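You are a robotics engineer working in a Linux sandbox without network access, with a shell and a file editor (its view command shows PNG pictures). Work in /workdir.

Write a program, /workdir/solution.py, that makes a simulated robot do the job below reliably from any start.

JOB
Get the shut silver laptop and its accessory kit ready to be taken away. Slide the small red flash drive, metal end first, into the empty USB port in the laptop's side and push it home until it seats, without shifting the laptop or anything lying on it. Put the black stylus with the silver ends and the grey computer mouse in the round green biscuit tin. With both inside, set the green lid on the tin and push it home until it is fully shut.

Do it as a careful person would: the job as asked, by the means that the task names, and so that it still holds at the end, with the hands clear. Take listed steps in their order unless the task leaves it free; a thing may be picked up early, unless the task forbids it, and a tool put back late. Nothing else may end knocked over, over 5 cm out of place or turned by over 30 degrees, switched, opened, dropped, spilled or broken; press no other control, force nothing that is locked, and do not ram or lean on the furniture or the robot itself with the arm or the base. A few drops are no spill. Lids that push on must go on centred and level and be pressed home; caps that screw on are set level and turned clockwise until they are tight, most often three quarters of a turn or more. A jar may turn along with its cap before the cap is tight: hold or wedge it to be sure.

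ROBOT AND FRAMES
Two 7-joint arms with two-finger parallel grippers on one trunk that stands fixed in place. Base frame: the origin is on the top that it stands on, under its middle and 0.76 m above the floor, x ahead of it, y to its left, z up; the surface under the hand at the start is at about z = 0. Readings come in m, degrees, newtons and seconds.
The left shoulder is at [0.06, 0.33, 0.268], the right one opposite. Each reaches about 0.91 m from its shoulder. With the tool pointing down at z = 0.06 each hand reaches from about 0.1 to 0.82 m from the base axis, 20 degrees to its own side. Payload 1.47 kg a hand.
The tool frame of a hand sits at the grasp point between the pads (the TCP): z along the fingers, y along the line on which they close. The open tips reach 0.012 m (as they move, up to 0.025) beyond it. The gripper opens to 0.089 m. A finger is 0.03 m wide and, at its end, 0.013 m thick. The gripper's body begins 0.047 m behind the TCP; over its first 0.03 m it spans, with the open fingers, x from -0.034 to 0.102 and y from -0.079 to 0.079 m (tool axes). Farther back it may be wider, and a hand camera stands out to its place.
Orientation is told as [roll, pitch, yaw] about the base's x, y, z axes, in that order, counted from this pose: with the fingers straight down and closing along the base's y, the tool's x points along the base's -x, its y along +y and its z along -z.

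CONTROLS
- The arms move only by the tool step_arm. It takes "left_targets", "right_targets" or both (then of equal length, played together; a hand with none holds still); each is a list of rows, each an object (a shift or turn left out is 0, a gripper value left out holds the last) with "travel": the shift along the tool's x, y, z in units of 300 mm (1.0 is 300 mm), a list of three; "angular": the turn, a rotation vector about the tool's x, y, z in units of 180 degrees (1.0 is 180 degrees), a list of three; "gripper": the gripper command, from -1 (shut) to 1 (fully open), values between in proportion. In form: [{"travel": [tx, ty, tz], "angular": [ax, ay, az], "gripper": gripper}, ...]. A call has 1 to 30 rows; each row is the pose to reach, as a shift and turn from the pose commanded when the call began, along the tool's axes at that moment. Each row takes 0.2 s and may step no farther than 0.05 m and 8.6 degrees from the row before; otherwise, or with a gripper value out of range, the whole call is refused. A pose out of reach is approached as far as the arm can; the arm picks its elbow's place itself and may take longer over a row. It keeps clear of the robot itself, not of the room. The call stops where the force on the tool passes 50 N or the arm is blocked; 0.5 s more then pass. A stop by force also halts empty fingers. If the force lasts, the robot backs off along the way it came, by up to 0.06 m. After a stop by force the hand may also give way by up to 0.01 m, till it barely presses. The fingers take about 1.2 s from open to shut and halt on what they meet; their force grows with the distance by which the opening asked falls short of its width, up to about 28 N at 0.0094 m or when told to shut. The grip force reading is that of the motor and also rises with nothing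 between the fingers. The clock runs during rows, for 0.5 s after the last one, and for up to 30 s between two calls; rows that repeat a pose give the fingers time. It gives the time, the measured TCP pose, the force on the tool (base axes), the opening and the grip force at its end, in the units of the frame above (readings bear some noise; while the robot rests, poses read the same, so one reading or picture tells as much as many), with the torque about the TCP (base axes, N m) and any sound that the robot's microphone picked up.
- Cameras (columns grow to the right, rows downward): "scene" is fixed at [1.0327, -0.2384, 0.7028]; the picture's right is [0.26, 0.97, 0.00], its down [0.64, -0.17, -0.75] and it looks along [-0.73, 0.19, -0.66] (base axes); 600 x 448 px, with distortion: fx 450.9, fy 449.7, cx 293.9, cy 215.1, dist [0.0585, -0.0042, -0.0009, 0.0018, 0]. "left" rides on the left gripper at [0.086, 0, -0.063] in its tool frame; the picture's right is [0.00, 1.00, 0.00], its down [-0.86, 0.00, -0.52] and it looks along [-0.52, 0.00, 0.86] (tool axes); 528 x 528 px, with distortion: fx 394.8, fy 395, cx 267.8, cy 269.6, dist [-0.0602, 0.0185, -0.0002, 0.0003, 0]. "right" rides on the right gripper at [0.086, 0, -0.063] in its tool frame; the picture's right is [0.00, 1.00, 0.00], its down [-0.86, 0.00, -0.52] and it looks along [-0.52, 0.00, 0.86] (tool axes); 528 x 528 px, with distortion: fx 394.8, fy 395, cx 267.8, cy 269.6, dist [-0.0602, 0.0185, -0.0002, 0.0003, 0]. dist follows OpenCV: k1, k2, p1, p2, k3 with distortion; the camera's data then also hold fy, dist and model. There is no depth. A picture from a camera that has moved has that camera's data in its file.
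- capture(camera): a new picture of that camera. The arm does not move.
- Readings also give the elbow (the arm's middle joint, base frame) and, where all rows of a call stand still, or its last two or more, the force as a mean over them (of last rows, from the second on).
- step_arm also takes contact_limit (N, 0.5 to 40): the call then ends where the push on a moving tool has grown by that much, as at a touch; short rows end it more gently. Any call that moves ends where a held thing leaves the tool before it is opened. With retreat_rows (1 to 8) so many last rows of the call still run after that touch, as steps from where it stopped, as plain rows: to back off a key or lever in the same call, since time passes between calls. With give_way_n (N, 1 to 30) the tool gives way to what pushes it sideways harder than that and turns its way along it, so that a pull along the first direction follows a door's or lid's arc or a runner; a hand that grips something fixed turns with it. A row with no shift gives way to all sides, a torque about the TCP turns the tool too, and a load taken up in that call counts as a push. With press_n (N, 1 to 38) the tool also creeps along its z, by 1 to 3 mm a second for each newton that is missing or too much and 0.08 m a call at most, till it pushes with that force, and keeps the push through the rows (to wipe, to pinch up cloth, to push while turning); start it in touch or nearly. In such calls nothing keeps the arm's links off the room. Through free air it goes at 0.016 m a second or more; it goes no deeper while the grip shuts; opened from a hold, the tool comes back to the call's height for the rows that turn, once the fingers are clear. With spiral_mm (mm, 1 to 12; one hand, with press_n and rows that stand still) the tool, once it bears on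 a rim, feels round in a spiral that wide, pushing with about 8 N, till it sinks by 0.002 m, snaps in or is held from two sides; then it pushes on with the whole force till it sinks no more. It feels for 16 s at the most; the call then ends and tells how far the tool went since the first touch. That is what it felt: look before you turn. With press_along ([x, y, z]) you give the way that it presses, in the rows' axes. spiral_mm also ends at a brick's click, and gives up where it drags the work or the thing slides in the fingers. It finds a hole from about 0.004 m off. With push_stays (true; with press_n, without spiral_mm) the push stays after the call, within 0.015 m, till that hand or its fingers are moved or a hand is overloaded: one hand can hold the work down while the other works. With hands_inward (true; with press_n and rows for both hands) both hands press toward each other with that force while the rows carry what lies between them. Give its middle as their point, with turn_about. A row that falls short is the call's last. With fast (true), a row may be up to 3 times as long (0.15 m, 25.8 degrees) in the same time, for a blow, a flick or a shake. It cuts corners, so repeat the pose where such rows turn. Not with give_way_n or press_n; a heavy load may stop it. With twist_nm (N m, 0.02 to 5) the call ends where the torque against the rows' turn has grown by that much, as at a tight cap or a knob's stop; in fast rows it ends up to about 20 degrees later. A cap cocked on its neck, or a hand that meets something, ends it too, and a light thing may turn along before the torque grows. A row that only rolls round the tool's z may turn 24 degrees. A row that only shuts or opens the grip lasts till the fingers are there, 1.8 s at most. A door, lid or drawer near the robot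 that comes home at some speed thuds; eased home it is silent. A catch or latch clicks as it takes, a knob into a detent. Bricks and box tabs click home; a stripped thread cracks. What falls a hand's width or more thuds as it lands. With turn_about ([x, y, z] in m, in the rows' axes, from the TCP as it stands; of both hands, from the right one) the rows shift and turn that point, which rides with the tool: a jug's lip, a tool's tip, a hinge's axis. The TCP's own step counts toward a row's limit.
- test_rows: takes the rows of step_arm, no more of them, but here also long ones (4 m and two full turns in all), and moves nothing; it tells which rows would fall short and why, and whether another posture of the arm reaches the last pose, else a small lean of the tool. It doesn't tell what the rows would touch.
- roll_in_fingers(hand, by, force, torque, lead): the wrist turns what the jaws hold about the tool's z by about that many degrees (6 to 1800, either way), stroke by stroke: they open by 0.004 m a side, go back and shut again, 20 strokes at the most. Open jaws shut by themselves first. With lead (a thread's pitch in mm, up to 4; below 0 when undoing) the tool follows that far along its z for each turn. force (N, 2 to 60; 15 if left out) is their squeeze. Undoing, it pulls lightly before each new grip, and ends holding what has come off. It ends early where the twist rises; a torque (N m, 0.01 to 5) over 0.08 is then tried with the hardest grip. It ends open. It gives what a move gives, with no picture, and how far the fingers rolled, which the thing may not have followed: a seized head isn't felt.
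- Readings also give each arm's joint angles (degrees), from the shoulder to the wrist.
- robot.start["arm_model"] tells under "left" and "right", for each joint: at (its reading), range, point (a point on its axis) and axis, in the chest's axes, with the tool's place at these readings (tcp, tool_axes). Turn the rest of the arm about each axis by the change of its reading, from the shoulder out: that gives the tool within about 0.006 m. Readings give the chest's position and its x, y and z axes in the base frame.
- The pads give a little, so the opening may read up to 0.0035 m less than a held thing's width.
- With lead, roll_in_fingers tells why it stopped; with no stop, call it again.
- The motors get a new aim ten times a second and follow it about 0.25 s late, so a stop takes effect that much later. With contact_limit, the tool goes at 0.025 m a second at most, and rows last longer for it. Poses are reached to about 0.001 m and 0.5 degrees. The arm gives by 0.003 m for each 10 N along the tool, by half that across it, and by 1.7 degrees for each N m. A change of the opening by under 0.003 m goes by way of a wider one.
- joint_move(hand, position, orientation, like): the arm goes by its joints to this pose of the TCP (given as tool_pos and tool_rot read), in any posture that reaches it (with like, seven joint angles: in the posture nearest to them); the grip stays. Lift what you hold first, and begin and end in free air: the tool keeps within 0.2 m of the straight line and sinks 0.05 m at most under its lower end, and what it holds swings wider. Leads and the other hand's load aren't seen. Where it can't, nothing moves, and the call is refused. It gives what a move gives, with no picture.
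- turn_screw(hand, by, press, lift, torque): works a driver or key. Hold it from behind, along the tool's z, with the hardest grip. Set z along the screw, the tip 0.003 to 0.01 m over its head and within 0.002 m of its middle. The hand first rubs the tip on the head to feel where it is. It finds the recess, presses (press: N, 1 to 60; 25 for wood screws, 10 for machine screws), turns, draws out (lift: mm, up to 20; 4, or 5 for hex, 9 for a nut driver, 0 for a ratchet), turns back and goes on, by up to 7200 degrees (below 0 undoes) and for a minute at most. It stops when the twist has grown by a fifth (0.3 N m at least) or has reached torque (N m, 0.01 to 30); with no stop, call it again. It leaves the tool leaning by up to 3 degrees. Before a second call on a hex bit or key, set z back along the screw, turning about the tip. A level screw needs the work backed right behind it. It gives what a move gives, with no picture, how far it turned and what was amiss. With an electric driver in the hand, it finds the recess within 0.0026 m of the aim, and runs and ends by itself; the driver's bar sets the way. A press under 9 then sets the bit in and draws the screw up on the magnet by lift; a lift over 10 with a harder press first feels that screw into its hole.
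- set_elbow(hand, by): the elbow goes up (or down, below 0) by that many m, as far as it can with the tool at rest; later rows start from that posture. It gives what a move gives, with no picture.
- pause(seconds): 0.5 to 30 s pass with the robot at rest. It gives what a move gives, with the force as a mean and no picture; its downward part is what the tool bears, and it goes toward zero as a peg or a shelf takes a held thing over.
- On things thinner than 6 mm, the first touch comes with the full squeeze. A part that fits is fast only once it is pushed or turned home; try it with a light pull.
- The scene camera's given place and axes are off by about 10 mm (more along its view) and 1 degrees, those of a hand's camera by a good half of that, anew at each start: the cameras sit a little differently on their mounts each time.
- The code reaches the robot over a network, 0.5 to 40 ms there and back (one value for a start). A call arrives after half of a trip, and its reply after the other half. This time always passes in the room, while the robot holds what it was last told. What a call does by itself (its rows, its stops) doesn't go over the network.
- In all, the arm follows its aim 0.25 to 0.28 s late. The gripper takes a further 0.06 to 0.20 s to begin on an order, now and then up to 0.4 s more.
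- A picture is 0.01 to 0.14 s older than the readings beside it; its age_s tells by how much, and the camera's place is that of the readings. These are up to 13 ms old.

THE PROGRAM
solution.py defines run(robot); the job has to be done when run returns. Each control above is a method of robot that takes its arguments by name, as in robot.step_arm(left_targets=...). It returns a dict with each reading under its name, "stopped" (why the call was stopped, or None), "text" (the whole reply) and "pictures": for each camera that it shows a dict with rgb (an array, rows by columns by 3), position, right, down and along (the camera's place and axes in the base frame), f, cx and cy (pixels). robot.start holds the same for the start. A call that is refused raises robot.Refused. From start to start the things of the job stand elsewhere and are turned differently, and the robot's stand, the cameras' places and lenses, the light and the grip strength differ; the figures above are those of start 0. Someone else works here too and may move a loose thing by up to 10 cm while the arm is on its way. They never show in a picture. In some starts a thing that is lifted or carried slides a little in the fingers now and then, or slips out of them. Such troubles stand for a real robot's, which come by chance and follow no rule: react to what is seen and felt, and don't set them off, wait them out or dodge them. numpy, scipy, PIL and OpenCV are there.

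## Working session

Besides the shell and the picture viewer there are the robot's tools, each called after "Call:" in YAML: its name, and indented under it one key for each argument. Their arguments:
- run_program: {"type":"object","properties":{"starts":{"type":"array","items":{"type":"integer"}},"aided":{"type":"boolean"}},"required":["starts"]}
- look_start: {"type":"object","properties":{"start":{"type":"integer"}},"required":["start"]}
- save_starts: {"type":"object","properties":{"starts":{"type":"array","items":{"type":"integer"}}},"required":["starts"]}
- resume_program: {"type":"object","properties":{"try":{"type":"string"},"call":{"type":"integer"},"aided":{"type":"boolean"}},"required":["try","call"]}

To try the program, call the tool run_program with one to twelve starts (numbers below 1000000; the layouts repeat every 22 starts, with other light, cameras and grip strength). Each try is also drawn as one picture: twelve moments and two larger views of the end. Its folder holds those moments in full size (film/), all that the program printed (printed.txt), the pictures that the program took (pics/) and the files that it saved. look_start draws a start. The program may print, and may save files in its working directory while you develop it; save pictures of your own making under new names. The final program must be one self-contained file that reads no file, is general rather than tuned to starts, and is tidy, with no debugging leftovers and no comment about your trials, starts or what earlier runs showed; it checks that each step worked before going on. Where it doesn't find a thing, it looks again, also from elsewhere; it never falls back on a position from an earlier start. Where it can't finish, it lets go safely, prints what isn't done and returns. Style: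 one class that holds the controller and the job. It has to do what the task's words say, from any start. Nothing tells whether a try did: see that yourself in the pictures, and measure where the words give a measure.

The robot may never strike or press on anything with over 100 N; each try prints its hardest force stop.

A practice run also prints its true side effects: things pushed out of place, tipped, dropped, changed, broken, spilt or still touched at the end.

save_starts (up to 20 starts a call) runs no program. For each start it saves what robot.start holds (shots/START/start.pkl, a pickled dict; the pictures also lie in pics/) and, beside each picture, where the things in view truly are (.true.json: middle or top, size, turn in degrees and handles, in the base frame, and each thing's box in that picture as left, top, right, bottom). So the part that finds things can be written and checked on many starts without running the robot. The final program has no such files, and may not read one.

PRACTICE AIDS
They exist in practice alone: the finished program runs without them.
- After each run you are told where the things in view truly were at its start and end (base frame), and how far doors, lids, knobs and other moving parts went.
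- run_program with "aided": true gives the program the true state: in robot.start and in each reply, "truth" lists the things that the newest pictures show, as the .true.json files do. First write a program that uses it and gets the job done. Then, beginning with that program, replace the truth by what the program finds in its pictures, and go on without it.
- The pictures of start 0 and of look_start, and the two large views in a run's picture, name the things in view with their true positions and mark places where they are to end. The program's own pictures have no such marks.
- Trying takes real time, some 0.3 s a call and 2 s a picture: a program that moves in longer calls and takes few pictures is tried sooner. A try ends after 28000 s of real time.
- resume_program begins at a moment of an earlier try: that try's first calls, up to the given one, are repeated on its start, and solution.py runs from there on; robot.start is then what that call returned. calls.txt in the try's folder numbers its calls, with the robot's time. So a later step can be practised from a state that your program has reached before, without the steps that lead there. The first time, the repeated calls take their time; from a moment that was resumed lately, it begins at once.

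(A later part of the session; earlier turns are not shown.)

```bash
cd /workdir; wc dev/*.py | tail -3; cat dev/d_job.py
```

```text
    16     39    416 dev/x8.py
    18     60    699 dev/z_dev.py
  6441  35479 343098 total

    # ---------------------------------------------------------------- taking things

    def crowding(self, name, poses, width):
        """For each pose, how much of the hand lies where no view has shown the bare desk behind it."""
        place, hull = self.places[name], self.hull(width, 0.003)
        points = np.array([pose[:3] + hull @ self.axes(pose).T for pose in poses])
        points[..., 2] = np.maximum(points[..., 2], 0.003)
        along, across, height = np.moveaxis((points - [*place[:2], 0]) @ self.flat(place[2]).T, -1, 0)
        free = (height > 0.18) | (self.outside(SHAPES[name], along, across) < 0.004 + 0.3 * height)
        for view in self.views:
            free |= self.tone(view, points, "wood") > 0.9
        return np.sum(~free * np.interp(height, (0.02, 0.06, 0.12), (3.0, 1.0, 0.1)), axis=1)

    def grasp(self, name, style):
        """The pose that takes a thing, at its present place, in a style of (shift, turn, pitch, roll)."""
        hold, place = HOLDS[name], self.places[name]
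        shift, turn, pitch, roll = style
        pose = np.array([0, 0, 0, (0 if name == "lid" else place[2]) + turn, pitch, roll], float)
        sines = np.abs(np.sin(np.radians([pitch, roll])))
        height = hold.height + sines @ [0.015, hold.width / 2 + 0.013]
        inset = 0.01 if name in ("mouse", "lid") else 0.0
        axis = self.axes(pose)[:, 2]
        pose[:3] = self.spot(place, [shift, 0, height]) - axis * self.tip(hold.width) + axis * [1, 1, 0] * inset
        return pose

    def room(self, pose, width):
        """How far the hand at a pose and an opening stays from the tin."""
        points = pose[:3] + self.hull(width) @ self.axes(pose).T
        return np.maximum(*self.tin_gap(points - [*self.places["tin"][:2], 0])).min()

    def grasps(self, name, bound, aligned, failed):
        """Hands and styles for taking a thing to where it is bound, the best first and unlike those that failed."""
        hold = HOLDS[name]
        styles = list(product(hold.shifts, hold.turns, hold.pitches, hold.rolls))
        poses = [self.grasp(name, style) for style in styles]
        hull, options = self.hull(hold.opening), []
        for style, pose, crowding in zip(styles, poses, self.crowding(name, poses, hold.opening)):
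            points, room = pose[:3] + hull @ self.axes(pose).T, self.room(pose, hold.opening)
            shift, turn, pitch, roll = style
            cost = (crowding / 12 + 500 * max(0.006 - room, 0) + 40 * self.intrusion(points)
                    + 15 * abs(shift - hold.shifts[0]) + abs(self.wrap(turn, 30 if name == "lid" else 180)) / 15
                    + abs(pitch - hold.pitches[0]) / 40 + abs(roll) / 12
                    + sum(0.3 * (turn == other[1]) * (1 + (style == other)) for other in failed))
            ending = self.carried(pose, self.places[name], bound)
            for hand in HANDS:
                later = self.strain(hand, ending) if aligned else self.stretch(hand, bound)
                options.append((cost + self.strain(hand, pose) + later, hand, style))
            self.why = {**getattr(self, 'why', {}), style: (round(cost, 2), round(crowding, 1), round(room, 3), round(self.intrusion(points), 3))}  # DEV
        return [option[1:] for option in sorted(options)]

    def poise(self, hand, pose, width):
        """Hovers over a pose with the fingers at an opening; False if the hand cannot go down to it."""
        self.park(OTHER[hand])
        self.rise(hand)
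        self.grip(hand, width)
        return (self.reaches(hand, [pose], any_posture=True) and self.hover(hand, self.raised(pose, CRUISE))
                and self.reaches(hand, [self.nearest(hand, pose)]))

    def approach(self, name, grasps):
        """Hovers over the first grasp that its hand can go down to, and returns that hand and the grasp's style."""
        for hand, style in grasps[:150]:
            if self.poise(hand, self.grasp(name, style), HOLDS[name].opening):
                self.log('approach', name, hand, style, self.why[style], np.round(self.state[hand + "_joint angles"]))
                return hand, style
        raise RuntimeError(f"the {name} is out of reach")

    def stays(self, hand, name, style, slack, strictness):
        """Looks at a thing again; True if its grasp is still within some slack of where it was thought to be."""
        before = self.grasp(name, style)
        if not self.locate(name, [self.look(hand)], self.places[name], strictness):
            return False
        shift = self.grasp(name, style) - before
        self.log(' descend', name, 'shift', shift * [1000, 1000, 1000, 1, 1, 1])
        along, across, _ = self.flat(before[3]) @ shift[:3]
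        return np.hypot(along * (0.5 if "stylus" in name else 1), across) < slack and abs(self.wrap(shift[3])) < 12

    def descend(self, hand, name, style, leeway):
        """Goes down to a grasp in two stages, with a look to aim by after the first and a check after the second.

        The lid, and the mouse under a lowered camera, by then fill the view and are left to be checked by the grip.
        """
        if not (self.move(hand, self.raised(self.grasp(name, style), LOW)) and self.stays(hand, name, style, 0.015, 1.0)
                and self.lower(hand, self.grasp(name, style)) < leeway):
            return False
        place, too_near = self.places[name], name == "lid" or (name == "mouse" and style[2] < 0)
        if not too_near and not self.stays(hand, name, style, 0.2 * HOLDS[name].opening, 0.7):
            return False
        self.places[name] = place
        return True

    def holds(self, hand, name):
        return abs(self.width(hand) - HOLDS[name].width) < HOLDS[name].spread

    def take_up(self, hand, name):
        """Takes a gripped thing as the load, and draws it clear of the arms' columns, which widen above the desk."""
        taken = self.pose(hand)
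        for column in self.shoulder.values():
            place = self.places[name]
            rim = self.spot(place, self.outline(SHAPES[name])[0])[:, :2]
            lack = COLUMN_RADIUS - np.linalg.norm(rim - column, axis=1).min()
            if lack > 0:
                shift = (place[:2] - column) * lack / np.linalg.norm(place[:2] - column)
                self.log('draw clear', shift)
                self.move(hand, self.raised(taken, taken[2] + 0.008))
                self.move(hand, taken + [*shift, 0.014, 0, 0, 0], contact_limit=5.0)
                self.places[name] = place + [*(self.pose(hand) - taken)[:2], 0]
                taken = self.raised(self.pose(hand), taken[2])
        self.load = Load(hand, name, taken)

    def nudge(self, start, height, distance):
        """Lowers the shut fingers at a place and moves them gently along its yaw; False if they did not get down."""
        way = np.r_[self.flat(start[2])[0], 0, 0, 0]
        poses = [np.r_[start[:2], height, start[2] + turn, 0, 0] for turn in (0, 180)]
        for hand, pose in sorted(product(HANDS, poses), key=lambda option: self.strain(*option)):
            if self.poise(hand, pose, 0.0):
                down = self.lower(hand, pose) < 0.005
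                if down:
                    if not self.move(hand, pose + distance * way, 0.004, contact_limit=5.0):
                        self.move(hand, pose + distance * way, 0.004, contact_limit=5.0)
                    self.log('nudged', self.pose(hand) - self.nearest(hand, pose), self.state[hand + '_ft_force'])
                    self.move(hand, self.pose(hand) - 0.01 * way)
                self.rise(hand)
                return down
        return False

    def make_room(self, name):
        """Draws the tin under 4 cm away from a thing that lies against it, with the fingers hooked inside."""
        dx, dy = (self.places["tin"] - self.places[name])[:2]
        away = np.r_[self.places["tin"][:2], np.degrees(np.arctan2(dy, dx))]
        self.tin_drawn = self.nudge(np.r_[self.spot(away, [0.06, 0, 0])[:2], away[2]], SHAPES["tin"].high, 0.056)

    def pick(self, name, bound, aligned=False):
        """Finds a thing and grips it so that it can be taken to where it is bound, and aligned with that if asked.

        Later tries take a new look at what stands round it, and allow for its lying on top of something flat.
        """
        failed = []
        for _ in range(7):
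            if failed:
                self.survey()
                self.find("tin")
            views = self.find(name)
            if name in TELLTALES:
                self.orient(name, views)
            hand, style = self.approach(name, self.grasps(name, bound, aligned, failed))
            if self.descend(hand, name, style, 0.003 + 0.004 * len(failed)):
                self.grip(hand, 0.0)
                self.log(' closed', name, self.width(hand), self.pose(hand))
                if self.holds(hand, name):
                    return self.take_up(hand, name)
                self.grip(hand, HOLDS[name].opening)
            failed.append(style)
            self.rise(hand)
            if not self.tin_drawn and self.room(self.grasp(name, style), HOLDS[name].opening) < 0:
                self.make_room(name)
        raise RuntimeError(f"the {name} could not be picked up")

    def let_go(self):
        """Opens the fingers a little, notes where the load is left and lifts the hand clear."""
        (hand, name, taken), self.load = self.load, None
        pose = self.pose(hand)
        self.places[name] = np.r_[pose[:2], self.places[name][2] + pose[3] - taken[3]]
        self.grip(hand, self.width(hand) + 0.012)
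        self.rise(hand)

    def set_down(self, here=False):
        """Sets the load down if it is still held, on the bare desk here or else where it was taken, and lets go."""
        hand, name, taken = self.load
        self.dropped |= not self.holds(hand, name)
        self.log('set down', name, self.holds(hand, name), self.width(hand))

        def landed():
            desk = self.raised(self.pose(hand), taken[2] - 0.001)
            return not self.holds(hand, name) or self.lower(hand, desk, 2.0) < 0.009

        if not (here and landed()) and self.holds(hand, name):
            self.log('carry back', self.pose(hand)[2] - taken[2] + 0.001)
            self.carry(hand, [taken])
            landed()
        self.let_go()

    def relocate(self, name, places):
        """Moves a thing to the first of some places on the desk that is in reach and gives its number, else None."""
        self.pick(name, places[0], aligned=True)
        hand, _, taken = self.load
        goals = [self.carried(taken, self.places[name], place) for place in places]
        goal = self.carry(hand, goals)
        if goal is None or not self.holds(hand, name) or self.lower(hand, self.raised(goal, goal[2] - 0.001)) > 0.009:
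            return self.set_down()
        self.let_go()
        number = [goal is other for other in goals].index(True)
        self.places[name] = places[number]
        return number

    # ---------------------------------------------------------------- the flash drive

    def scan_sides(self):
        """Looks along the laptop's sides for an empty port, the side nearer the drive first; None if there is none."""
        laptop = self.places["laptop"]
        sides = [np.r_[self.spot(laptop, [sign * SHAPES["laptop"].length, 0, 0])[:2], laptop[2] + 90 * (1 + sign)]
                 for sign in (1, -1)]
        sides.sort(key=lambda side: np.linalg.norm(side[:2] - self.places["drive"][:2]))
        for side, shift in product(sides, (0.0, -0.06, 0.06)):
            pose = np.r_[self.spot(side, [-0.05, shift, 0.115]), side[2], -20.0, 0]
            for hand in sorted(HANDS, key=lambda h: self.strain(h, pose)):
                if self.hover(hand, self.raised(pose, CRUISE)) and self.reaches(hand, [self.nearest(hand, pose)]):
                    self.grip(hand, OPEN)
                    self.move(hand, self.raised(pose, CARRY))
                    self.move(hand, pose, contact_limit=3.0)
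                    port = self.port_in(self.look(hand), side, SHAPES["laptop"].width - 0.01)
                    self.log('port', port)
                    if port is not None:
                        return port
                    break
        return None

    def find_port(self):
        """The place of the empty port, with a yaw that points into the laptop."""
        for _ in range(3):
            port = self.scan_sides()
            if port is not None:
                return port
            self.find("laptop")
        raise RuntimeError("no empty port was found")

    def insert(self, port, slack):
        """Takes the drive to the port and pushes it home, unless it has slid by more than some slack on the way."""
        hand, name, taken = self.load
        shape = SHAPES[name]
        front = (self.spot(self.places[name], [shape.length, 0, shape.high]) - taken[:3]) @ self.axes(taken) * [1, 0, 1]
        first = self.drive_in_hand(self.look(hand), front)[0]

        def before(gap, aside=0.0):
            tcp = self.spot(port, [front[0] - PLUG_LENGTH - gap, -aside, taken[2] + PORT_HEIGHT - shape.high / 2])
            return np.r_[tcp, port[2], taken[4], 0]

        def depth():
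            return (self.pose(hand) - before(0.0))[:3] @ inward

        wait, inward = before(0.016), self.flat(port[2])[0]
        near = np.linalg.norm(taken[:2] - wait[:2]) < 0.04 and abs(self.wrap(taken[3] - port[2])) < 20
        if not (self.carry(hand, [wait], wait[2] + 0.005 if near else CARRY) is not None
                and self.holds(hand, name) and self.lower(hand, wait) < 0.0025):
            return False
        view = self.look(hand)
        ahead, aside = self.drive_in_hand(view, front)
        self.log('at port: slide', first * 1000, (ahead - first) * 1000, 'aside', aside * 1000, self.pose(hand) - self.nearest(hand, wait))
        if np.nan_to_num(abs(ahead - first), nan=0.0025) > slack:
            return False
        mouth = self.port_in(view, port, 0.005)
        port = port if mouth is None else mouth
        self.line_up(hand, before(0.0025, np.nan_to_num(aside)), inward)
        self.snapped = False
        self.press(hand, inward, 7.0, spiral_mm=4.0 if mouth is None else 3.0)
        self.log('depth', depth(), mouth)
        if not self.snapped and depth() > PLUG_LENGTH / 2:
            self.press(hand, inward, 10.0)
        if self.snapped and abs(depth() - PLUG_LENGTH) < 0.005:
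            self.places["plugged drive"] = np.r_[self.spot(port, [-shape.length, 0, 0])[:2], port[2]]
            return True
        self.move(hand, np.r_[self.pose(hand)[:3] - inward * max(depth() + 0.016, 0), self.pose(hand)[3:]], 0.004)
        return False

    def plug_in(self):
        for _ in range(2):
            port = self.find_port()
            for slack in (0.001, 0.0015, 0.002, 0.003):
                self.pick("drive", self.spot(port, [-0.033, 0, 0]))
                if self.insert(port, slack):
< truncated lines 274-288 >
..."
        here, cell = self.places["mouse"], 0.004
        grid = np.moveaxis(np.mgrid[0:0.7:cell, -0.6:0.6:cell, 0:1], 0, -1)[:, :, 0]
        along, across, _ = np.moveaxis((grid - [*here[:2], 0]) @ self.flat(here[2]).T, -1, 0)
        bare = (self.chart(self.views, grid, "wood") > 0.4) | (self.outside(SHAPES["mouse"], along, across) < 0.025)
        room = ndimage.distance_transform_edt(bare, cell)
        track, options = np.linspace([-0.1, 0, 0], [0.1, 0, 0], 11), []
        for place in product(np.arange(0.2, 0.55, 0.03), np.arange(-0.39, 0.4, 0.03), range(0, 360, 30)):
            rows, columns, _ = ((self.spot(place, track) - grid[0, 0]) / cell).astype(int).T
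            cost = 30 * max(0.095 - room[rows, columns].min(), 0) + np.linalg.norm(place[:2] - here[:2])
            poses = self.tumble(place)[::3]
            options += [(cost + max(self.strain(hand, pose) for pose in poses), hand, place) for hand in HANDS]
        self.log('clearings', np.round([(o[0], *o[2]) for o in sorted(options)[:2]], 2).tolist(), min(options)[1])
        return [(hand, np.array(place)) for _, hand, place in sorted(options)[:12]]

    def turn_over(self, hand):
        """Turns the mouse over its nose, which drags on the desk while the body pivots between lightly shut pads."""
        start, lifted, tilted, standing, *laying = self.tumble(self.places["mouse"])
        if (self.poise(hand, start, HOLDS["mouse"].opening) and self.move(hand, lifted)
                and self.lower(hand, start) < 0.004):
            self.grip(hand, 0.0)
            self.log(' gripped', self.width(hand))
            if self.holds(hand, "mouse") and self.move(hand, lifted) and self.move(hand, tilted):
                self.lower(hand, standing, 1.5)
                self.log(' stood', self.pose(hand)[2])
                self.squeeze(hand, self.width(hand) - 0.003)
                for pose in laying:
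                    self.move(hand, pose, 0.005, contact_limit=8.0)
                    self.log(' tumbling', self.pose(hand), self.width(hand), self.state[hand + '_grip_force'], self.state[hand + '_ft_force'])
            self.grip(hand, HOLDS["mouse"].opening)
        self.rise(hand)

    def push_over(self, side):
        """Tips the mouse onto its feet (side 1) or its back (side -1) if the last view shows it on its side."""
        name, views = "tipped mouse", self.views[-1:]
        if not self.locate(name, views, self.places["mouse"]):
            return False
        self.orient(name, views)
        place = self.places["mouse"] = self.places[name]
        self.nudge(np.r_[self.spot(place, [0, -side * 0.046, 0])[:2], place[2] + side * 90.0], 0.07, 0.046)
        return True

    def right_mouse(self):
        """Puts the mouse back on its feet if it lies on its side or its back."""
        for side in (1, -1, 1, -1):
            if self.dropped and not self.inspect("mouse") and self.push_over(side):
                continue
            if not self.on_its_back(self.find("mouse")):
                return
            self.survey()
            hands, places = zip(*self.clearings())
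            number = self.relocate("mouse", places)
            if number is not None:
                self.turn_over(hands[number])

    def put_back(self, name):
        """Returns a loose thing to where it lay at first, if something that fell has knocked it away."""
        if not (self.dropped and name in self.places):
            return
        home, period = self.places[name], 180.0
        for _ in range(4):
            self.orient(name, self.find(name))
            shift = self.places[name] - home
            self.log('put back', name, shift)
            if np.linalg.norm(shift[:2]) < 0.035 and abs(self.wrap(shift[2], period)) < 22:
                return
            self.relocate(name, [home])
            period = 360.0
        raise RuntimeError(f"the {name} could not be put back")

    # ---------------------------------------------------------------- the tin

    def clash(self, pose, body):
        """The cost of a pose over the tin's foot in room for the other thing: the stylus belongs at the wall."""
        points = (pose[:3] + body @ self.axes(pose).T) * [1, 1, 0]
        if self.load.name == "stylus":
            return -25 * np.linalg.norm(points, axis=1).min()
        along, across, _ = ((self.packed - points.mean(axis=0)) @ self.flat(pose[3]).T).T
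        return 80 * (0.02 - self.outside(SHAPES["mouse"], along, across).min(initial=0.02))

    def berths(self, body, caution):
        """Poses that lay the load on the tin's floor, the best first; caution weighs the room left at the wall."""
        hand, name, taken = self.load
        hull = np.r_[body, self.hull(self.width(hand) + 0.012)]
        margins = np.where(np.arange(len(hull)) < len(body), 0.016, 0.012)
        rolls = (0, 12, -12) if name == "stylus" else {taken[5], 0}
        fits = []
        for pitch, roll in product({taken[4], np.clip(taken[4], 0, 13)}, rolls):
            points = hull @ self.axes([0, 0, 0, 0, pitch, roll]).T
            for along, across in product(np.arange(-0.05, 0.051, 0.005), repeat=2):
                tcp = np.array([along, across, TIN_FLOOR - points[:, 2].min()])
                radial, above = self.tin_gap(tcp + points)
                cramp = caution * (margins - np.maximum(-radial, above)).max(initial=0)
                fits.append((cramp + abs(pitch - taken[4]) / 25 + abs(roll - taken[5]) / 100, tcp, pitch, roll))
        least = min(fit[0] for fit in fits)
        fits = [fit for fit in fits if fit[0] < least + 0.6]
        options = []
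        for yaw in taken[3] + np.arange(0.0, 360.0, 15.0):
            poses = [(cost, np.r_[tcp @ self.flat(yaw), yaw, pitch, roll]) for cost, tcp, pitch, roll in fits]
            cost, goal = min(((cost + self.clash(pose, body), pose) for cost, pose in poses), key=lambda pair: pair[0])
            goal[:2] += self.places["tin"][:2]
            turn = abs(self.twist(hand, goal) - self.twist(hand, taken))
            options.append((cost + self.strain(hand, goal) + turn / 500, goal))
        self.log('berth', name, round(least, 2), min(options, key=lambda option: option[0]))
        return [option[1] for option in sorted(options, key=lambda option: option[0])]

    def lay_in(self):
        """Carries the load to the tin, makes sure where the tin is, and lowers it; True once it is on the floor."""
        hand, name, taken = self.load
        body = (self.spot(self.places[name], self.outline(SHAPES[name], 24)[0]) - taken[:3]) @ self.axes(taken)
        for caution in (130, 400, 1200):
            tin = self.places["tin"]
            goal = self.carry(hand, self.berths(body, caution))
            if goal is None or not self.holds(hand, name):
                return False
            lookouts = (self.raised(goal, CARRY), np.r_[goal[:2], CRUISE, goal[3], min(goal[4], 0), goal[5]])
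            if not any(self.move(hand, pose) and self.locate("tin", [self.look(hand)], tin) for pose in lookouts):
                return False
            if np.linalg.norm(self.places["tin"][:2] - tin[:2]) < 0.004:
                self.move(hand, self.raised(goal, LOW))
                if self.lower(hand, self.raised(goal, goal[2] - 0.001), 2.0) < 0.025:
                    self.log(' lowered', self.pose(hand)[2] - goal[2], self.width(hand))
                    return True
        return False

    def stow(self, name):
        for _ in range(5):
            if name == "mouse":
                self.right_mouse()
            self.pick(name, self.places["tin"])
            if self.lay_in():
                self.let_go()
            else:
                self.set_down()
            if any(self.in_tin(name, view) for view in self.find("tin")):
                return
            over_tin = np.linalg.norm(self.places[name][:2] - self.places["tin"][:2]) < 0.08
            if over_tin and not self.locate(name, self.survey()):
                return
        raise RuntimeError(f"the {name} could not be put in the tin")

    def seat_lid(self):
        """Carries the lid to the tin, feels it over the rim and pushes it down by its knob; True once it is down."""
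        hand, name, taken = self.load
        middle = ([*self.places[name][:2], 0] - taken[:3]) @ self.axes(taken) * [1, 0, 1]
        goals = [taken + [0, 0, 0, turn, 0, 0] for turn in range(-180, 180, 15)]
        for goal in goals:
            goal[:3] = [*self.places["tin"][:2], LID_RISE] - self.axes(goal) @ middle
        goals.sort(key=lambda goal: self.strain(hand, goal) + abs(goal[3] - taken[3]) / 300)
        self.snapped = False
        goal = self.carry(hand, goals, CARRY + 0.01)
        for spiral in (4.0, 6.0, 8.0, 10.0):
            if goal is None or not self.holds(hand, name):
                return False
            self.move(hand, self.raised(goal, self.pose(hand)[2] + 0.008))
            on_rim = self.lower(hand, self.raised(goal, goal[2] + 0.006)) > 0.003
            self.log('lid lowered', self.pose(hand) - self.nearest(hand, goal), self.snapped)
            self.press(hand, -UP, 14.0, **({"spiral_mm": spiral} if on_rim else {}))
            self.log('lid pushed', self.pose(hand) - self.nearest(hand, goal), self.snapped)
            if self.snapped:
                return True
            if self.pose(hand)[2] < goal[2] + 0.005:
                goal[:2] = self.pose(hand)[:2]
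        return self.pose(hand)[2] < goal[2] + 0.005

    def press_home(self, hand):
        """Presses the lid with the tips of the open fingers, whose height then tells whether it is fully shut."""
        self.grip(hand, HOLDS["lid"].opening)
        pose = self.pose(hand)
        home = self.raised(pose, LID_RISE + LID_TOP - (self.hull(self.width(hand)) @ self.axes(pose)[2]).min())
        if self.lower(hand, home) < 0.005:
            self.log('lid felt', self.pose(hand)[2] - home[2])
            self.press(hand, -UP, 16.0)
        self.log('lid pressed', self.pose(hand)[2] - home[2])
        if self.pose(hand)[2] - home[2] < (0.003 if self.snapped else 0.001):
            return True
        self.move(hand, self.raised(self.pose(hand), self.pose(hand)[2] + 0.003))
        self.grip(hand, 0.0)
        return False

    def tilted_grasps(self, height, tilt):
        """Hands and poses for taking a lid that lies at a height and tilt, and each pose as it is for a level lid."""
        hold, foot, options = HOLDS["lid"], np.r_[self.places["lid"][:2], 0.0], []
        for turn, pitch in product(range(0, 360, 15), hold.pitches):
            level = self.grasp("lid", (0, turn, pitch, 0))
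            pose = self.posed(foot + height * UP + tilt @ (level[:3] - foot), tilt @ self.axes(level))
            points = pose[:3] + self.hull(hold.opening) @ self.axes(pose).T
            cost = 40 * self.intrusion(points) + abs(pitch) / 40 + abs(pose[5]) / 12
            options += [(cost + self.strain(hand, pose), hand, pose, level) for hand in HANDS]
        return [option[1:] for option in sorted(options, key=lambda option: option[0])]

    def retake_lid(self, home):
        """Grips a lid that has fallen onto something, as if it had been taken at its home place on the desk.

        False if it lies flat on the desk or is not seen, which leaves it to be picked up in the usual way.
        """
        for _ in range(3):
            height, tilt = self.fallen_lid(self.survey())
            if height is None or height < 0.005:
                return False
            for hand, pose, level in self.tilted_grasps(height, tilt)[:60]:
                if self.poise(hand, pose, HOLDS["lid"].opening):
                    self.log('retake', hand, pose, level, np.round(self.state[hand + "_joint angles"]))
                    self.move(hand, self.raised(pose, pose[2] + 0.06))
                    self.lower(hand, pose, 2.0)
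                    self.grip(hand, 0.0)
                    self.log(' closed', self.width(hand), self.pose(hand) - self.nearest(hand, pose))
                    if self.holds(hand, "lid"):
                        level[:2] += (home - self.places["lid"])[:2]
                        self.places["lid"], self.load = home, Load(hand, "lid", level)
                        return True
                    self.grip(hand, HOLDS["lid"].opening)
                    break
        raise RuntimeError("the fallen lid could not be picked up")

    def shut_tin(self):
        self.pick("lid", self.places["tin"])
        for _ in range(6):
            hand, home = self.load.hand, self.places["lid"]
            on_tin = np.linalg.norm(self.pose(hand)[:2] - self.places["tin"][:2]) < 0.02
            if (on_tin and self.press_home(hand)) or (self.seat_lid() and self.press_home(hand)):
                self.places["shut lid"] = self.places["tin"]
                return self.let_go()
            self.set_down()
            if not self.retake_lid(home):
                self.find("tin")
                self.pick("lid", self.places["tin"])
        raise RuntimeError("the lid would not shut")

    # ---------------------------------------------------------------- the job

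    def prepare(self):
        views = self.survey()
        self.calibrate()
        for name in THINGS:
            if not self.locate(name, views):
                self.find(name)
        if self.locate("spare stylus", views):
            self.orient("spare stylus", views)

    def review(self):
        """Looks from above at the lid and the drive, which must have stayed where they were put."""
        for name in ("shut lid", "plugged drive"):
            place = self.places[name]
            if not self.inspect(name) or np.linalg.norm(self.places[name][:2] - place[:2]) > 0.01:
                raise RuntimeError(f"the {name} is not seen in its place")
            self.log('review', name, (self.places[name] - place) * [1000, 1000, 1])

    def run(self):
        steps = [("find the things", self.prepare),
                 ("plug in the flash drive", self.plug_in),
                 ("put the stylus in the tin", lambda: self.stow("stylus")),
                 ("put the mouse in the tin", lambda: self.stow("mouse")),
                 ("shut the tin", self.shut_tin),
                 ("put back what was knocked away", lambda: self.put_back("spare stylus")),
                 ("confirm the result", self.review)]
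        for number, (_, step) in enumerate(steps):
            try:
                step()
            except (RuntimeError, ValueError, self.robot.Refused) as trouble:
                self.log('TROUBLE', trouble)
                print(f"Stopped because {trouble}. Not done: {', '.join(what for what, _ in steps[number:])}.")
                with suppress(self.robot.Refused):
                    if self.load:
                        self.set_down()
                    for hand in HANDS:
                        self.rise(hand)
                return
        print("The drive is plugged in, and the tin is shut with the stylus and the mouse inside.")
```

```bash
cd /workdir; cat dev/a_head.py; cat dev/c_move.py
```

```text
"""Plugs the flash drive into the laptop, packs stylus and mouse into the tin and shuts the tin.

A pose of a hand is [x, y, z, yaw, pitch, roll] in m and degrees; at yaw 0 the fingers point down with the
camera behind them on the robot's side, and a positive pitch raises the camera. The place of a thing on the
desk is [x, y, yaw of its long axis].
"""
from collections import namedtuple
from contextlib import suppress
from itertools import combinations, product

import cv2
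import numpy as np
from scipy import ndimage
from scipy.optimize import differential_evolution, least_squares
from scipy.spatial.transform import Rotation

HANDS = ("left", "right")
OTHER = {"left": "right", "right": "left"}
SIDE = {"left": 1, "right": -1}
DOWN = np.diag([-1.0, 1.0, -1.0])
UP = np.array([0.0, 0.0, 1.0])
OPEN = 0.0888

# Heights of the TCP for moves by the joints, for carrying, and for the look before going down.
CRUISE, CARRY, LOW = 0.27, 0.165, 0.145

PORT_HEIGHT = 0.0093
PLUG_LENGTH = 0.012
TIN_FLOOR = 0.004
LID_TOP = 0.017
LID_RISE = 0.071
COLUMN_RADIUS = 0.095
POST_RADIUS = 0.075

# A thing's outline (half length, half width, corner radius, heights of its lower and upper edge), the tones that
# fill it, that must not surround it and that end at its edge, the cell size of the search and the score it needs.
Shape = namedtuple("Shape", "length width corner low high fill surround edge cell sure")
SHAPES = {
    "tin": Shape(0.0978, 0.0978, 0.0978, 0.0845, 0.0845, "grey", "grey", "grey", 0.004, 0.15),
    "lid": Shape(0.0995, 0.0995, 0.0995, 0.0055, 0.0155, "green", "green", "green", 0.004, 0.2),
    "laptop": Shape(0.1625, 0.1135, 0.01, 0.007, 0.014, "neutral", "any", "neutral", 0.005, 0.2),
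    "mouse": Shape(0.056, 0.0315, 0.03, 0.01, 0.02, "grey", "any", "grey", 0.005, 0.4),
    "stylus": Shape(0.061, 0.0047, 0.002, 0.0045, 0.0045, "black", "any", "neutral", 0.002, 0.36),
    "drive": Shape(0.020, 0.0075, 0.001, 0.001, 0.007, "red", "any", "red", 0.002, 0.36),
}
THINGS = tuple(SHAPES)
SHAPES["plugged drive"] = SHAPES["drive"]._replace(low=0.0068, high=0.0128)
SHAPES["shut lid"] = SHAPES["lid"]._replace(low=0.0055 + LID_RISE, high=0.0155 + LID_RISE)
SHAPES["tipped mouse"] = SHAPES["mouse"]._replace(width=0.017, corner=0.016, low=0.03, high=0.03, cell=0.004)
SHAPES["spare stylus"] = SHAPES["stylus"]._replace(fill="red", edge="any")

# Points along and across a thing that it fills one way round and not the other: the mouse's wide end, the flat
# underside of a mouse on its side, and the barrel near a stylus's tip.
TELLTALES = {
    "mouse": list(product([0.022], np.r_[-0.036:-0.022:8j, 0.022:0.036:8j])),
    "tipped mouse": list(product((-0.05, -0.044, 0.044, 0.05), (0.006, 0.009, 0.012))),
    "spare stylus": list(product((0.034, 0.038, 0.042), (-0.002, 0, 0.002))),
}

# How a thing is taken: opening on the way down, opening when held and how much that may differ (the stylus has a
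# clip), height of the lowest fingertip corner, and the shifts along it, turns from its axis, pitches and rolls of
# the hand that will do, the preferred one first.
Hold = namedtuple("Hold", "opening width spread height shifts turns pitches rolls")
HOLDS = {
    "drive": Hold(0.032, 0.015, 0.0028, -0.001, [-0.013], [0], [0], [0]),
    "stylus": Hold(0.026, 0.0095, 0.005, 0.0, [0, 0.018, -0.018, 0.034, -0.034], [0, 180], [12, 0, 25, -15, 38],
                   [0, 7, -7]),
    "mouse": Hold(0.084, 0.062, 0.0085, 0.0025, [0.016, 0.008, 0, -0.012], [0, 180, 15, -15, 165, 195],
                  [12, 0, 25, -12, 35], [0, 10, -10]),
    "lid": Hold(0.046, 0.021, 0.0035, 0.019, [0], range(0, 360, 30), [0, -12, 12, -24], [0]),
}
HOLDS["spare stylus"] = HOLDS["stylus"]

# What is being carried: by which hand, its name, and the pose at which it was taken.
Load = namedtuple("Load", "hand name taken")


class Job:
    def __init__(self, robot):
        self.robot = robot
        self.state = robot.start
        self.shoulder = {h: np.array(robot.start["arm_model"][h]["point"][0][:2]) for h in HANDS}
        self.mount = {h: np.zeros(6) for h in HANDS}
        self.wood = {}
        self.views = []
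        self.places = {}
        self.load = None
        self.snapped = False
        self.dropped = False
        self.tin_drawn = False
        self.packed = np.zeros((0, 3))

    # ---------------------------------------------------------------- geometry

    @staticmethod
    def wrap(angle, period=360.0):
        return (angle + period / 2) % period - period / 2

    @staticmethod
    def axes(pose):
        """The tool's axes in the base frame, as columns."""
        return DOWN @ Rotation.from_euler("ZYX", np.asarray(pose[3:]) * [-1, 1, 1], degrees=True).as_matrix()

    @staticmethod
    def posed(position, axes):
        """The pose that has these tool axes."""
        return np.r_[position, Rotation.from_matrix(DOWN @ axes).as_euler("ZYX", degrees=True) * [-1, 1, 1]]

    @staticmethod
    def flat(yaw):
        """Level axes that are turned by yaw, as rows."""
        return Rotation.from_euler("z", -yaw, degrees=True).as_matrix()

    def spot(self, place, local):
        """Base coordinates of points that are given along, across and above a place."""
        return np.asarray(local) @ self.flat(place[2]) + [place[0], place[1], 0.0]

    def carried(self, pose, start, end):
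        """What becomes of a hand's pose when it takes a thing from one place to another."""
        offset = (pose[:3] - [*start[:2], 0]) @ self.flat(start[2]).T
        return np.r_[self.spot(end, offset), pose[3] + end[2] - start[2], pose[4:]]

    @staticmethod
    def outside(shape, along, across):
        """Signed distance from a shape's outline."""
        a = np.abs(along) - shape.length + shape.corner
        b = np.abs(across) - shape.width + shape.corner
        return np.hypot(np.maximum(a, 0), np.maximum(b, 0)) + np.minimum(np.maximum(a, b), 0) - shape.corner

    @staticmethod
    def outline(shape, count=160):
        """Evenly spaced points on a shape's outline, and their outward normals."""
        angle = np.radians(np.arange(361.0) + 0.01)
        normal = np.column_stack([np.cos(angle), np.sin(angle)])
        ring = np.sign(normal) * [shape.length - shape.corner, shape.width - shape.corner] + shape.corner * normal
        run = np.r_[0, np.cumsum(np.linalg.norm(np.diff(ring, axis=0), axis=1))]
        at = np.linspace(0, run[-1], count, endpoint=False)
        angle = np.interp(at, run, angle)
        return (np.column_stack([np.interp(at, run, ring[:, 0]), np.interp(at, run, ring[:, 1]), 0 * at]),
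                np.column_stack([np.cos(angle), np.sin(angle), 0 * at]))

    @staticmethod
    def tip(width):
        """How far the fingertips reach beyond the TCP at an opening."""
        return np.sqrt(0.055 ** 2 - (width / 2 - 0.009) ** 2) - 0.0296

    def gripper(self, width):
        """The hand at an opening as boxes in the tool frame, the four of the fingers first."""
        pad, tip = width / 2, self.tip(width)
        boxes = []
        for side in (1, -1):
            boxes.append([(-0.015, 0.015), (side * pad, side * (pad + 0.013)), (tip - 0.035, tip)])
            boxes.append([(-0.017, 0.017), (side * pad, side * (pad + 0.032)), (-0.047, tip - 0.035)])
        span = max(0.055, pad + 0.0345)
        return boxes + [[(-0.034, 0.034), (-span, span), (-0.077, -0.047)],
                        [(0.034, 0.102), (-0.023, 0.023), (-0.095, -0.047)],
                        [(-0.06, 0.04), (-0.06, 0.06), (-0.15, -0.077)]]

    def hull(self, width, margin=0.0):
        """Points through the hand at an opening, in the tool frame."""
        spans = ([np.linspace(min(s) - margin, max(s) + margin, int(np.ptp(s) / 0.02) + 2) for s in box]
                 for box in self.gripper(width))
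        return np.concatenate([list(product(*span)) for span in spans])

    @staticmethod
    def tin_gap(points):
        """How far points that are counted from the tin's foot lie outside its wall and above its rim."""
        return np.linalg.norm(points[..., :2], axis=-1) - SHAPES["tin"].length, points[..., 2] - SHAPES["tin"].high

    # ---------------------------------------------------------------- moving

    def pose(self, hand):
        turn = Rotation.from_euler("xyz", self.state[hand + "_tool_rot"], degrees=True).as_matrix()
        return self.posed(self.state[hand + "_tool_pos"], turn @ DOWN)

    def width(self, hand):
        return self.state[hand + "_grip_width"]

    @staticmethod
    def raised(pose, height):
        return np.r_[pose[:2], height, pose[3:]]

    def polar(self, hand, point):
        """Distance and bearing of a point from a hand's shoulder."""
        dx, dy = point[:2] - self.shoulder[hand]
        return np.hypot(dx, dy), np.degrees(np.arctan2(dy, dx))

    def twist(self, hand, pose):
        """The roll of the wrist at a pose when the elbow is straight up."""
        return self.wrap(self.polar(hand, pose)[1] - pose[3] + 180.0)

    def stretch(self, hand, point):
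        """How awkward a point is for an arm: too near to its shoulder, too far from it, or beside the other arm."""
        radius, clearance = self.polar(hand, point)[0], self.polar(OTHER[hand], point)[0]
        return abs(radius - 0.42) + max(20 * (0.23 - radius), 12 * (radius - 0.63), 12 * (0.245 - clearance), 0)

    def strain(self, hand, pose):
        """How far a pose is from those that the arm reaches with ease."""
        twist = abs(self.twist(hand, pose))
        return self.stretch(hand, pose[:3] - 0.25 * self.axes(pose)[:, 2]) + twist / 900 + max(twist - 160, 0) / 30

    def intrusion(self, points):
        """How deep points lie in the room that is kept free round the arms' columns and the post between them."""
        uprights = [(column, COLUMN_RADIUS + 0.01) for column in self.shoulder.values()] + [(np.zeros(2), POST_RADIUS)]
        return max(max(radius - np.linalg.norm(points[:, :2] - axis, axis=1).min(), 0) for axis, radius in uprights)

    def divide(self, start, path, step, turn):
        poses = []
        for end in path:
            gap = end - start
            count = int(np.ceil(max(np.linalg.norm(gap[:3]) / step, np.linalg.norm(gap[3:]) / turn, 1)))
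            poses += [start + gap * (k + 1) / count for k in range(count)]
            start = end
        return poses

    def rows(self, hand, poses):
        here = self.pose(hand)
        axes, turn, rows = self.axes(here), np.zeros(3), []
        for pose in poses:
            short = Rotation.from_matrix(axes.T @ self.axes(pose)).as_rotvec() / np.pi
            long = short * (1 - 2 / max(np.linalg.norm(short), 1e-9))
            turn = long if np.linalg.norm(long - turn) < np.linalg.norm(short - turn) else short
            rows.append({"travel": ((pose[:3] - here[:3]) @ axes / 0.3).tolist(), "angular": turn.tolist()})
        return rows

    def step(self, hand, rows, **options):
        self.state = self.robot.step_arm(**{hand + "_targets": rows}, **options)
        self.snapped |= "snap" in str(self.state.get("heard"))

    def nearest(self, hand, pose):
        """The same pose, with its yaw counted the short way from the hand's."""
        yaw = self.pose(hand)[3]
        return np.r_[pose[:3], yaw + self.wrap(pose[3] - yaw), pose[4:]]

    def reaches(self, hand, path, any_posture=False):
        poses = path if any_posture else self.divide(self.pose(hand), path, 0.2, 45.0)
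        try:
            text = self.robot.test_rows(**{hand + "_targets": self.rows(hand, poses)})["text"]
        except self.robot.Refused:
            return False
        return "every row is in reach" in text or (any_posture and "another posture of the arm reaches" in text)

    def follow(self, hand, path, step=0.03, **options):
        """Moves along a path; False if the hand was stopped or fell short."""
        poses = self.divide(self.pose(hand), path, step, 7.0)
        while poses:
            lead_in = self.divide(self.pose(hand), [self.nearest(hand, poses[0])], 0.045, 8.0)
            self.step(hand, self.rows(hand, lead_in + poses[1:24]), **options)
            poses = poses[24:]
            if self.state["stopped"] or "out of reach" in self.state["text"]:
                self.log('  stop', hand, self.pose(hand), str(self.state["stopped"])[:90], self.state.get('heard'))
                return False
        return True

    def move(self, hand, pose, step=0.03, **options):
        return self.follow(hand, [self.nearest(hand, pose)], step, **options)

    def rise(self, hand):
        """Lifts a hand straight up, and then toward its shoulder if the arm is too short for that."""
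        if self.pose(hand)[2] < CRUISE - 0.005 and not self.move(hand, self.raised(self.pose(hand), CRUISE)):
            pose = self.raised(self.pose(hand), CRUISE)
            radius = self.polar(hand, pose)[0]
            if not self.state["stopped"] and radius > 0.55:
                pose[:2] += (self.shoulder[hand] - pose[:2]) * 0.1 / radius
            self.move(hand, pose)

    def squeeze(self, hand, width):
        self.step(hand, [{"gripper": float(np.clip(2 * width / OPEN - 1, -1, 1))}] * 3)

    def grip(self, hand, width):
        if width == 0 or abs(self.width(hand) - width) > 0.003:
            self.squeeze(hand, width)

    def aloof(self, hand, pose):
        """A pose drawn back from the other arm's shoulder, which a move by the joints might graze."""
        lack = max(0.3 - self.polar(OTHER[hand], pose)[0], 0)
        return pose + 0.7 * lack * np.array([1, SIDE[hand], 0, 0, 0, 0])

    def swing(self, hand, pose):
        """Goes by the joints, high over the desk, to the plainest posture for a pose."""
        self.rise(hand)
        start, end, side = self.aloof(hand, self.pose(hand)), self.aloof(hand, pose), SIDE[hand]
        if not np.allclose(start, self.pose(hand)):
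            self.move(hand, start)
        like = [-side * self.polar(hand, end)[1], -10.0, 0.0, 110.0, 0.0, 80.0, -side * self.twist(hand, end)]
        turn = Rotation.from_matrix(self.axes(end) @ DOWN).as_euler("xyz", degrees=True)
        try:
            self.state = self.robot.joint_move(hand=hand, position=end[:3].tolist(), orientation=turn.tolist(),
                                               like=[float(angle) for angle in like])
        except self.robot.Refused:
            self.log('  swing refused', hand, pose)
            return False
        if self.state["stopped"]: self.log('SWING STOPPED blocked', hand, pose, self.pose(hand))  # DEV
        if self.state["stopped"] or np.allclose(end, pose):
            return not self.state["stopped"]
        return self.reaches(hand, [self.nearest(hand, pose)]) and self.move(hand, pose)

    def park(self, hand):
        """Turns an arm out to its own side, where it is in nobody's way."""
        (x, y), side = self.shoulder[hand], SIDE[hand]
        rest = np.array([x + 0.06, y + side * 0.44, 0.34, -side * 95.0, 0, 0])
        if np.linalg.norm(self.pose(hand)[:3] - rest[:3]) > 0.02 and not self.swing(hand, rest):
            self.swing(hand, np.array([x + 0.36, y, 0.34, 180.0, 0, 0]))
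            self.swing(hand, rest)

    def hover(self, hand, pose):
        """Brings a hand to a high pose with the other one out of the way."""
        self.park(OTHER[hand])
        if self.swing(hand, pose):
            return True
        x, y = self.shoulder[hand]
        return (self.reaches(hand, [pose], any_posture=True)
                and self.swing(hand, np.array([x + 0.36, y, 0.34, 180.0, 0, 0])) and self.swing(hand, pose))

    def ways(self, hand, goal, height):
        """Paths to over a goal at a height, round the arm's own foot, one for each way that the wrist can turn."""
        start = self.raised(self.pose(hand), height)
        (near, bearing), (far, heading) = self.polar(hand, start), self.polar(hand, goal)
        sweep = heading - bearing
        joint = -SIDE[hand] * self.state[hand + "_joint angles"][6]
        twist = joint + self.wrap(self.twist(hand, start) - joint) + sweep
        turns = [self.wrap(goal[3] - start[3]) + full for full in (0, -360, 360)]
        for turn in sorted((t for t in turns if abs(twist - t) < 215), key=lambda t: abs(twist - t) + 0.15 * abs(t)):
            end = np.r_[goal[:2], height, start[3] + turn, goal[4:]]
            shares = np.linspace(0, 1, int(abs(sweep) // 15) + 2)
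            way = start + shares[:, None] * (end - start)
            angles = np.radians(bearing + shares * sweep)
            way[:, :2] = self.shoulder[hand] + ((near + shares * (far - near)) * [np.cos(angles), np.sin(angles)]).T
            yield list(way)

    def carry(self, hand, goals, height=CARRY):
        """Carries what is held to over the first goal that the hand can then go down to, and returns that goal."""
        for goal in goals:
            for way in self.ways(hand, goal, height):
                if self.reaches(hand, way + [self.raised(way[-1], goal[2])]):
                    return goal if self.follow(hand, way) else None
        for goal in goals:
            if (self.reaches(hand, [goal], any_posture=True) and self.hover(hand, self.raised(goal, CRUISE))
                    and self.reaches(hand, [self.nearest(hand, goal)])):
                return goal if self.move(hand, self.raised(goal, height)) else None
        return None

    def lower(self, hand, goal, force=3.0):
        """Goes down to a pose, slowly at the end, or till a touch repeats; tells how far above the pose it ended."""
        left = self.pose(hand)[2] - goal[2]
        for _ in range(4):
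            if left < 0.012 or self.move(hand, self.raised(goal, goal[2] + 0.008), contact_limit=force):
                self.move(hand, goal, 0.0015, contact_limit=force)
            before, left = left, self.pose(hand)[2] - goal[2]
            if left < 0.004 or before - left < 0.003:
                break
        return left

    def line_up(self, hand, pose, way):
        """Goes gently to a pose, and again while the hand ends off the line that runs through it along a way."""
        for _ in range(5):
            free = self.move(hand, pose, 0.003, contact_limit=3.0)
            self.log(' line up', (self.pose(hand) - pose)[:3] * 1000, free)
            if not free or np.linalg.norm(np.cross((self.pose(hand) - pose)[:3], way)) < 0.0008:
                return

    def press(self, hand, way, force, **options):
        """Pushes along a way in the base frame till the hand goes no farther."""
        self.step(hand, [{}] * 8, press_n=force, press_along=(way @ self.axes(self.pose(hand))).tolist(), **options)
        self.log(' pressed', self.pose(hand), self.state.get("heard"), str(self.state["stopped"])[30:80], [v for k, v in self.state.items() if 'went' in k or k == hand + '_mean force'])

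    # ---------------------------------------------------------------- looking

    def look(self, hand):
        self.state = self.robot.pause(seconds=0.5)
        picture = self.robot.capture(camera=hand)["pictures"][hand]
        self.views.append(dict(picture, hand=hand, pose=self.pose(hand), width=self.width(hand)))
        self.kept = getattr(self, 'kept', []) + self.views[-1:]  # DEV
        return self.views[-1]

    def survey(self):
        """Looks over the desk with both hands from places all round; these views replace all earlier ones."""
        stations = [(0.40, 0.25, 0.30, 85, 10, 0), (0.33, 0.13, 0.34, 180, 0, 0), (0.60, 0.12, 0.34, 170, 20, 0),
                    (0.42, 0.26, 0.27, 180, 10, 18), (0.42, 0.24, 0.27, 265, 0, -15), (0.60, 0.42, 0.36, 190, 20, 0),
                    (0.38, 0.52, 0.34, 180, 5, 0)]
        self.views = []
        for hand in sorted(HANDS, key=lambda h: -abs(self.pose(h)[1])):
            side = SIDE[hand]
            if self.width(hand) < OPEN - 0.005:
                self.rise(hand)
                self.grip(hand, OPEN)
            for x, y, z, yaw, pitch, roll in stations:
                if self.hover(hand, np.array([x, side * y, z, -side * yaw, pitch, side * roll])):
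                    self.look(hand)
        return self.views[:]

    def vantages(self, place):
        """Hands and poses from which a camera looks steeply down on a place, the easiest first."""
        options = []
        for hand, twist, pitch in product(HANDS, range(-120, 121, 40), (24, 12, 0)):
            pose = np.array([0, 0, 0.3, self.polar(hand, place)[1] + 180.0 - twist, pitch, 0])
            lens, ray = np.array([[0.086, 0, -0.063], [-0.42, 0, 0.91]]) @ self.axes(pose).T
            pose[:2] = place[:2] - (lens - ray * (pose[2] + lens[2]) / ray[2])[:2]
            options.append((self.strain(hand, pose) - pitch / 100, hand, pose))
        return [option[1:] for option in sorted(options, key=lambda option: option[0])]

    def inspect(self, name):
        """Looks for a thing from above its last place, and then once more from another side."""
        tried = []
        for hand, pose in self.vantages(self.places[name])[:12]:
            if len(tried) < 2 and all(abs(self.wrap(pose[3] - yaw)) > 60 for yaw in tried) and self.hover(hand, pose):
                self.grip(hand, OPEN)
                if self.locate(name, [self.look(hand)], self.places[name]):
                    return True
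                tried.append(pose[3])
        return False

    def find(self, name):
        """Finds a thing afresh and returns the views that did.

        It is sought where it last was, then all over the desk, then from above wherever a single view hints at it.
        """
        if name in self.places and self.inspect(name):
            return self.views[-1:]
        earlier = self.views[-2:]
        if self.locate(name, self.survey()):
            return self.views[:]
        for view in earlier + self.views:
            if self.locate(name, [view], None, 0.55) and self.inspect(name) and self.locate(name, self.views[-1:]):
                return self.views[-1:]
        raise RuntimeError(f"the {name} was not found")
```

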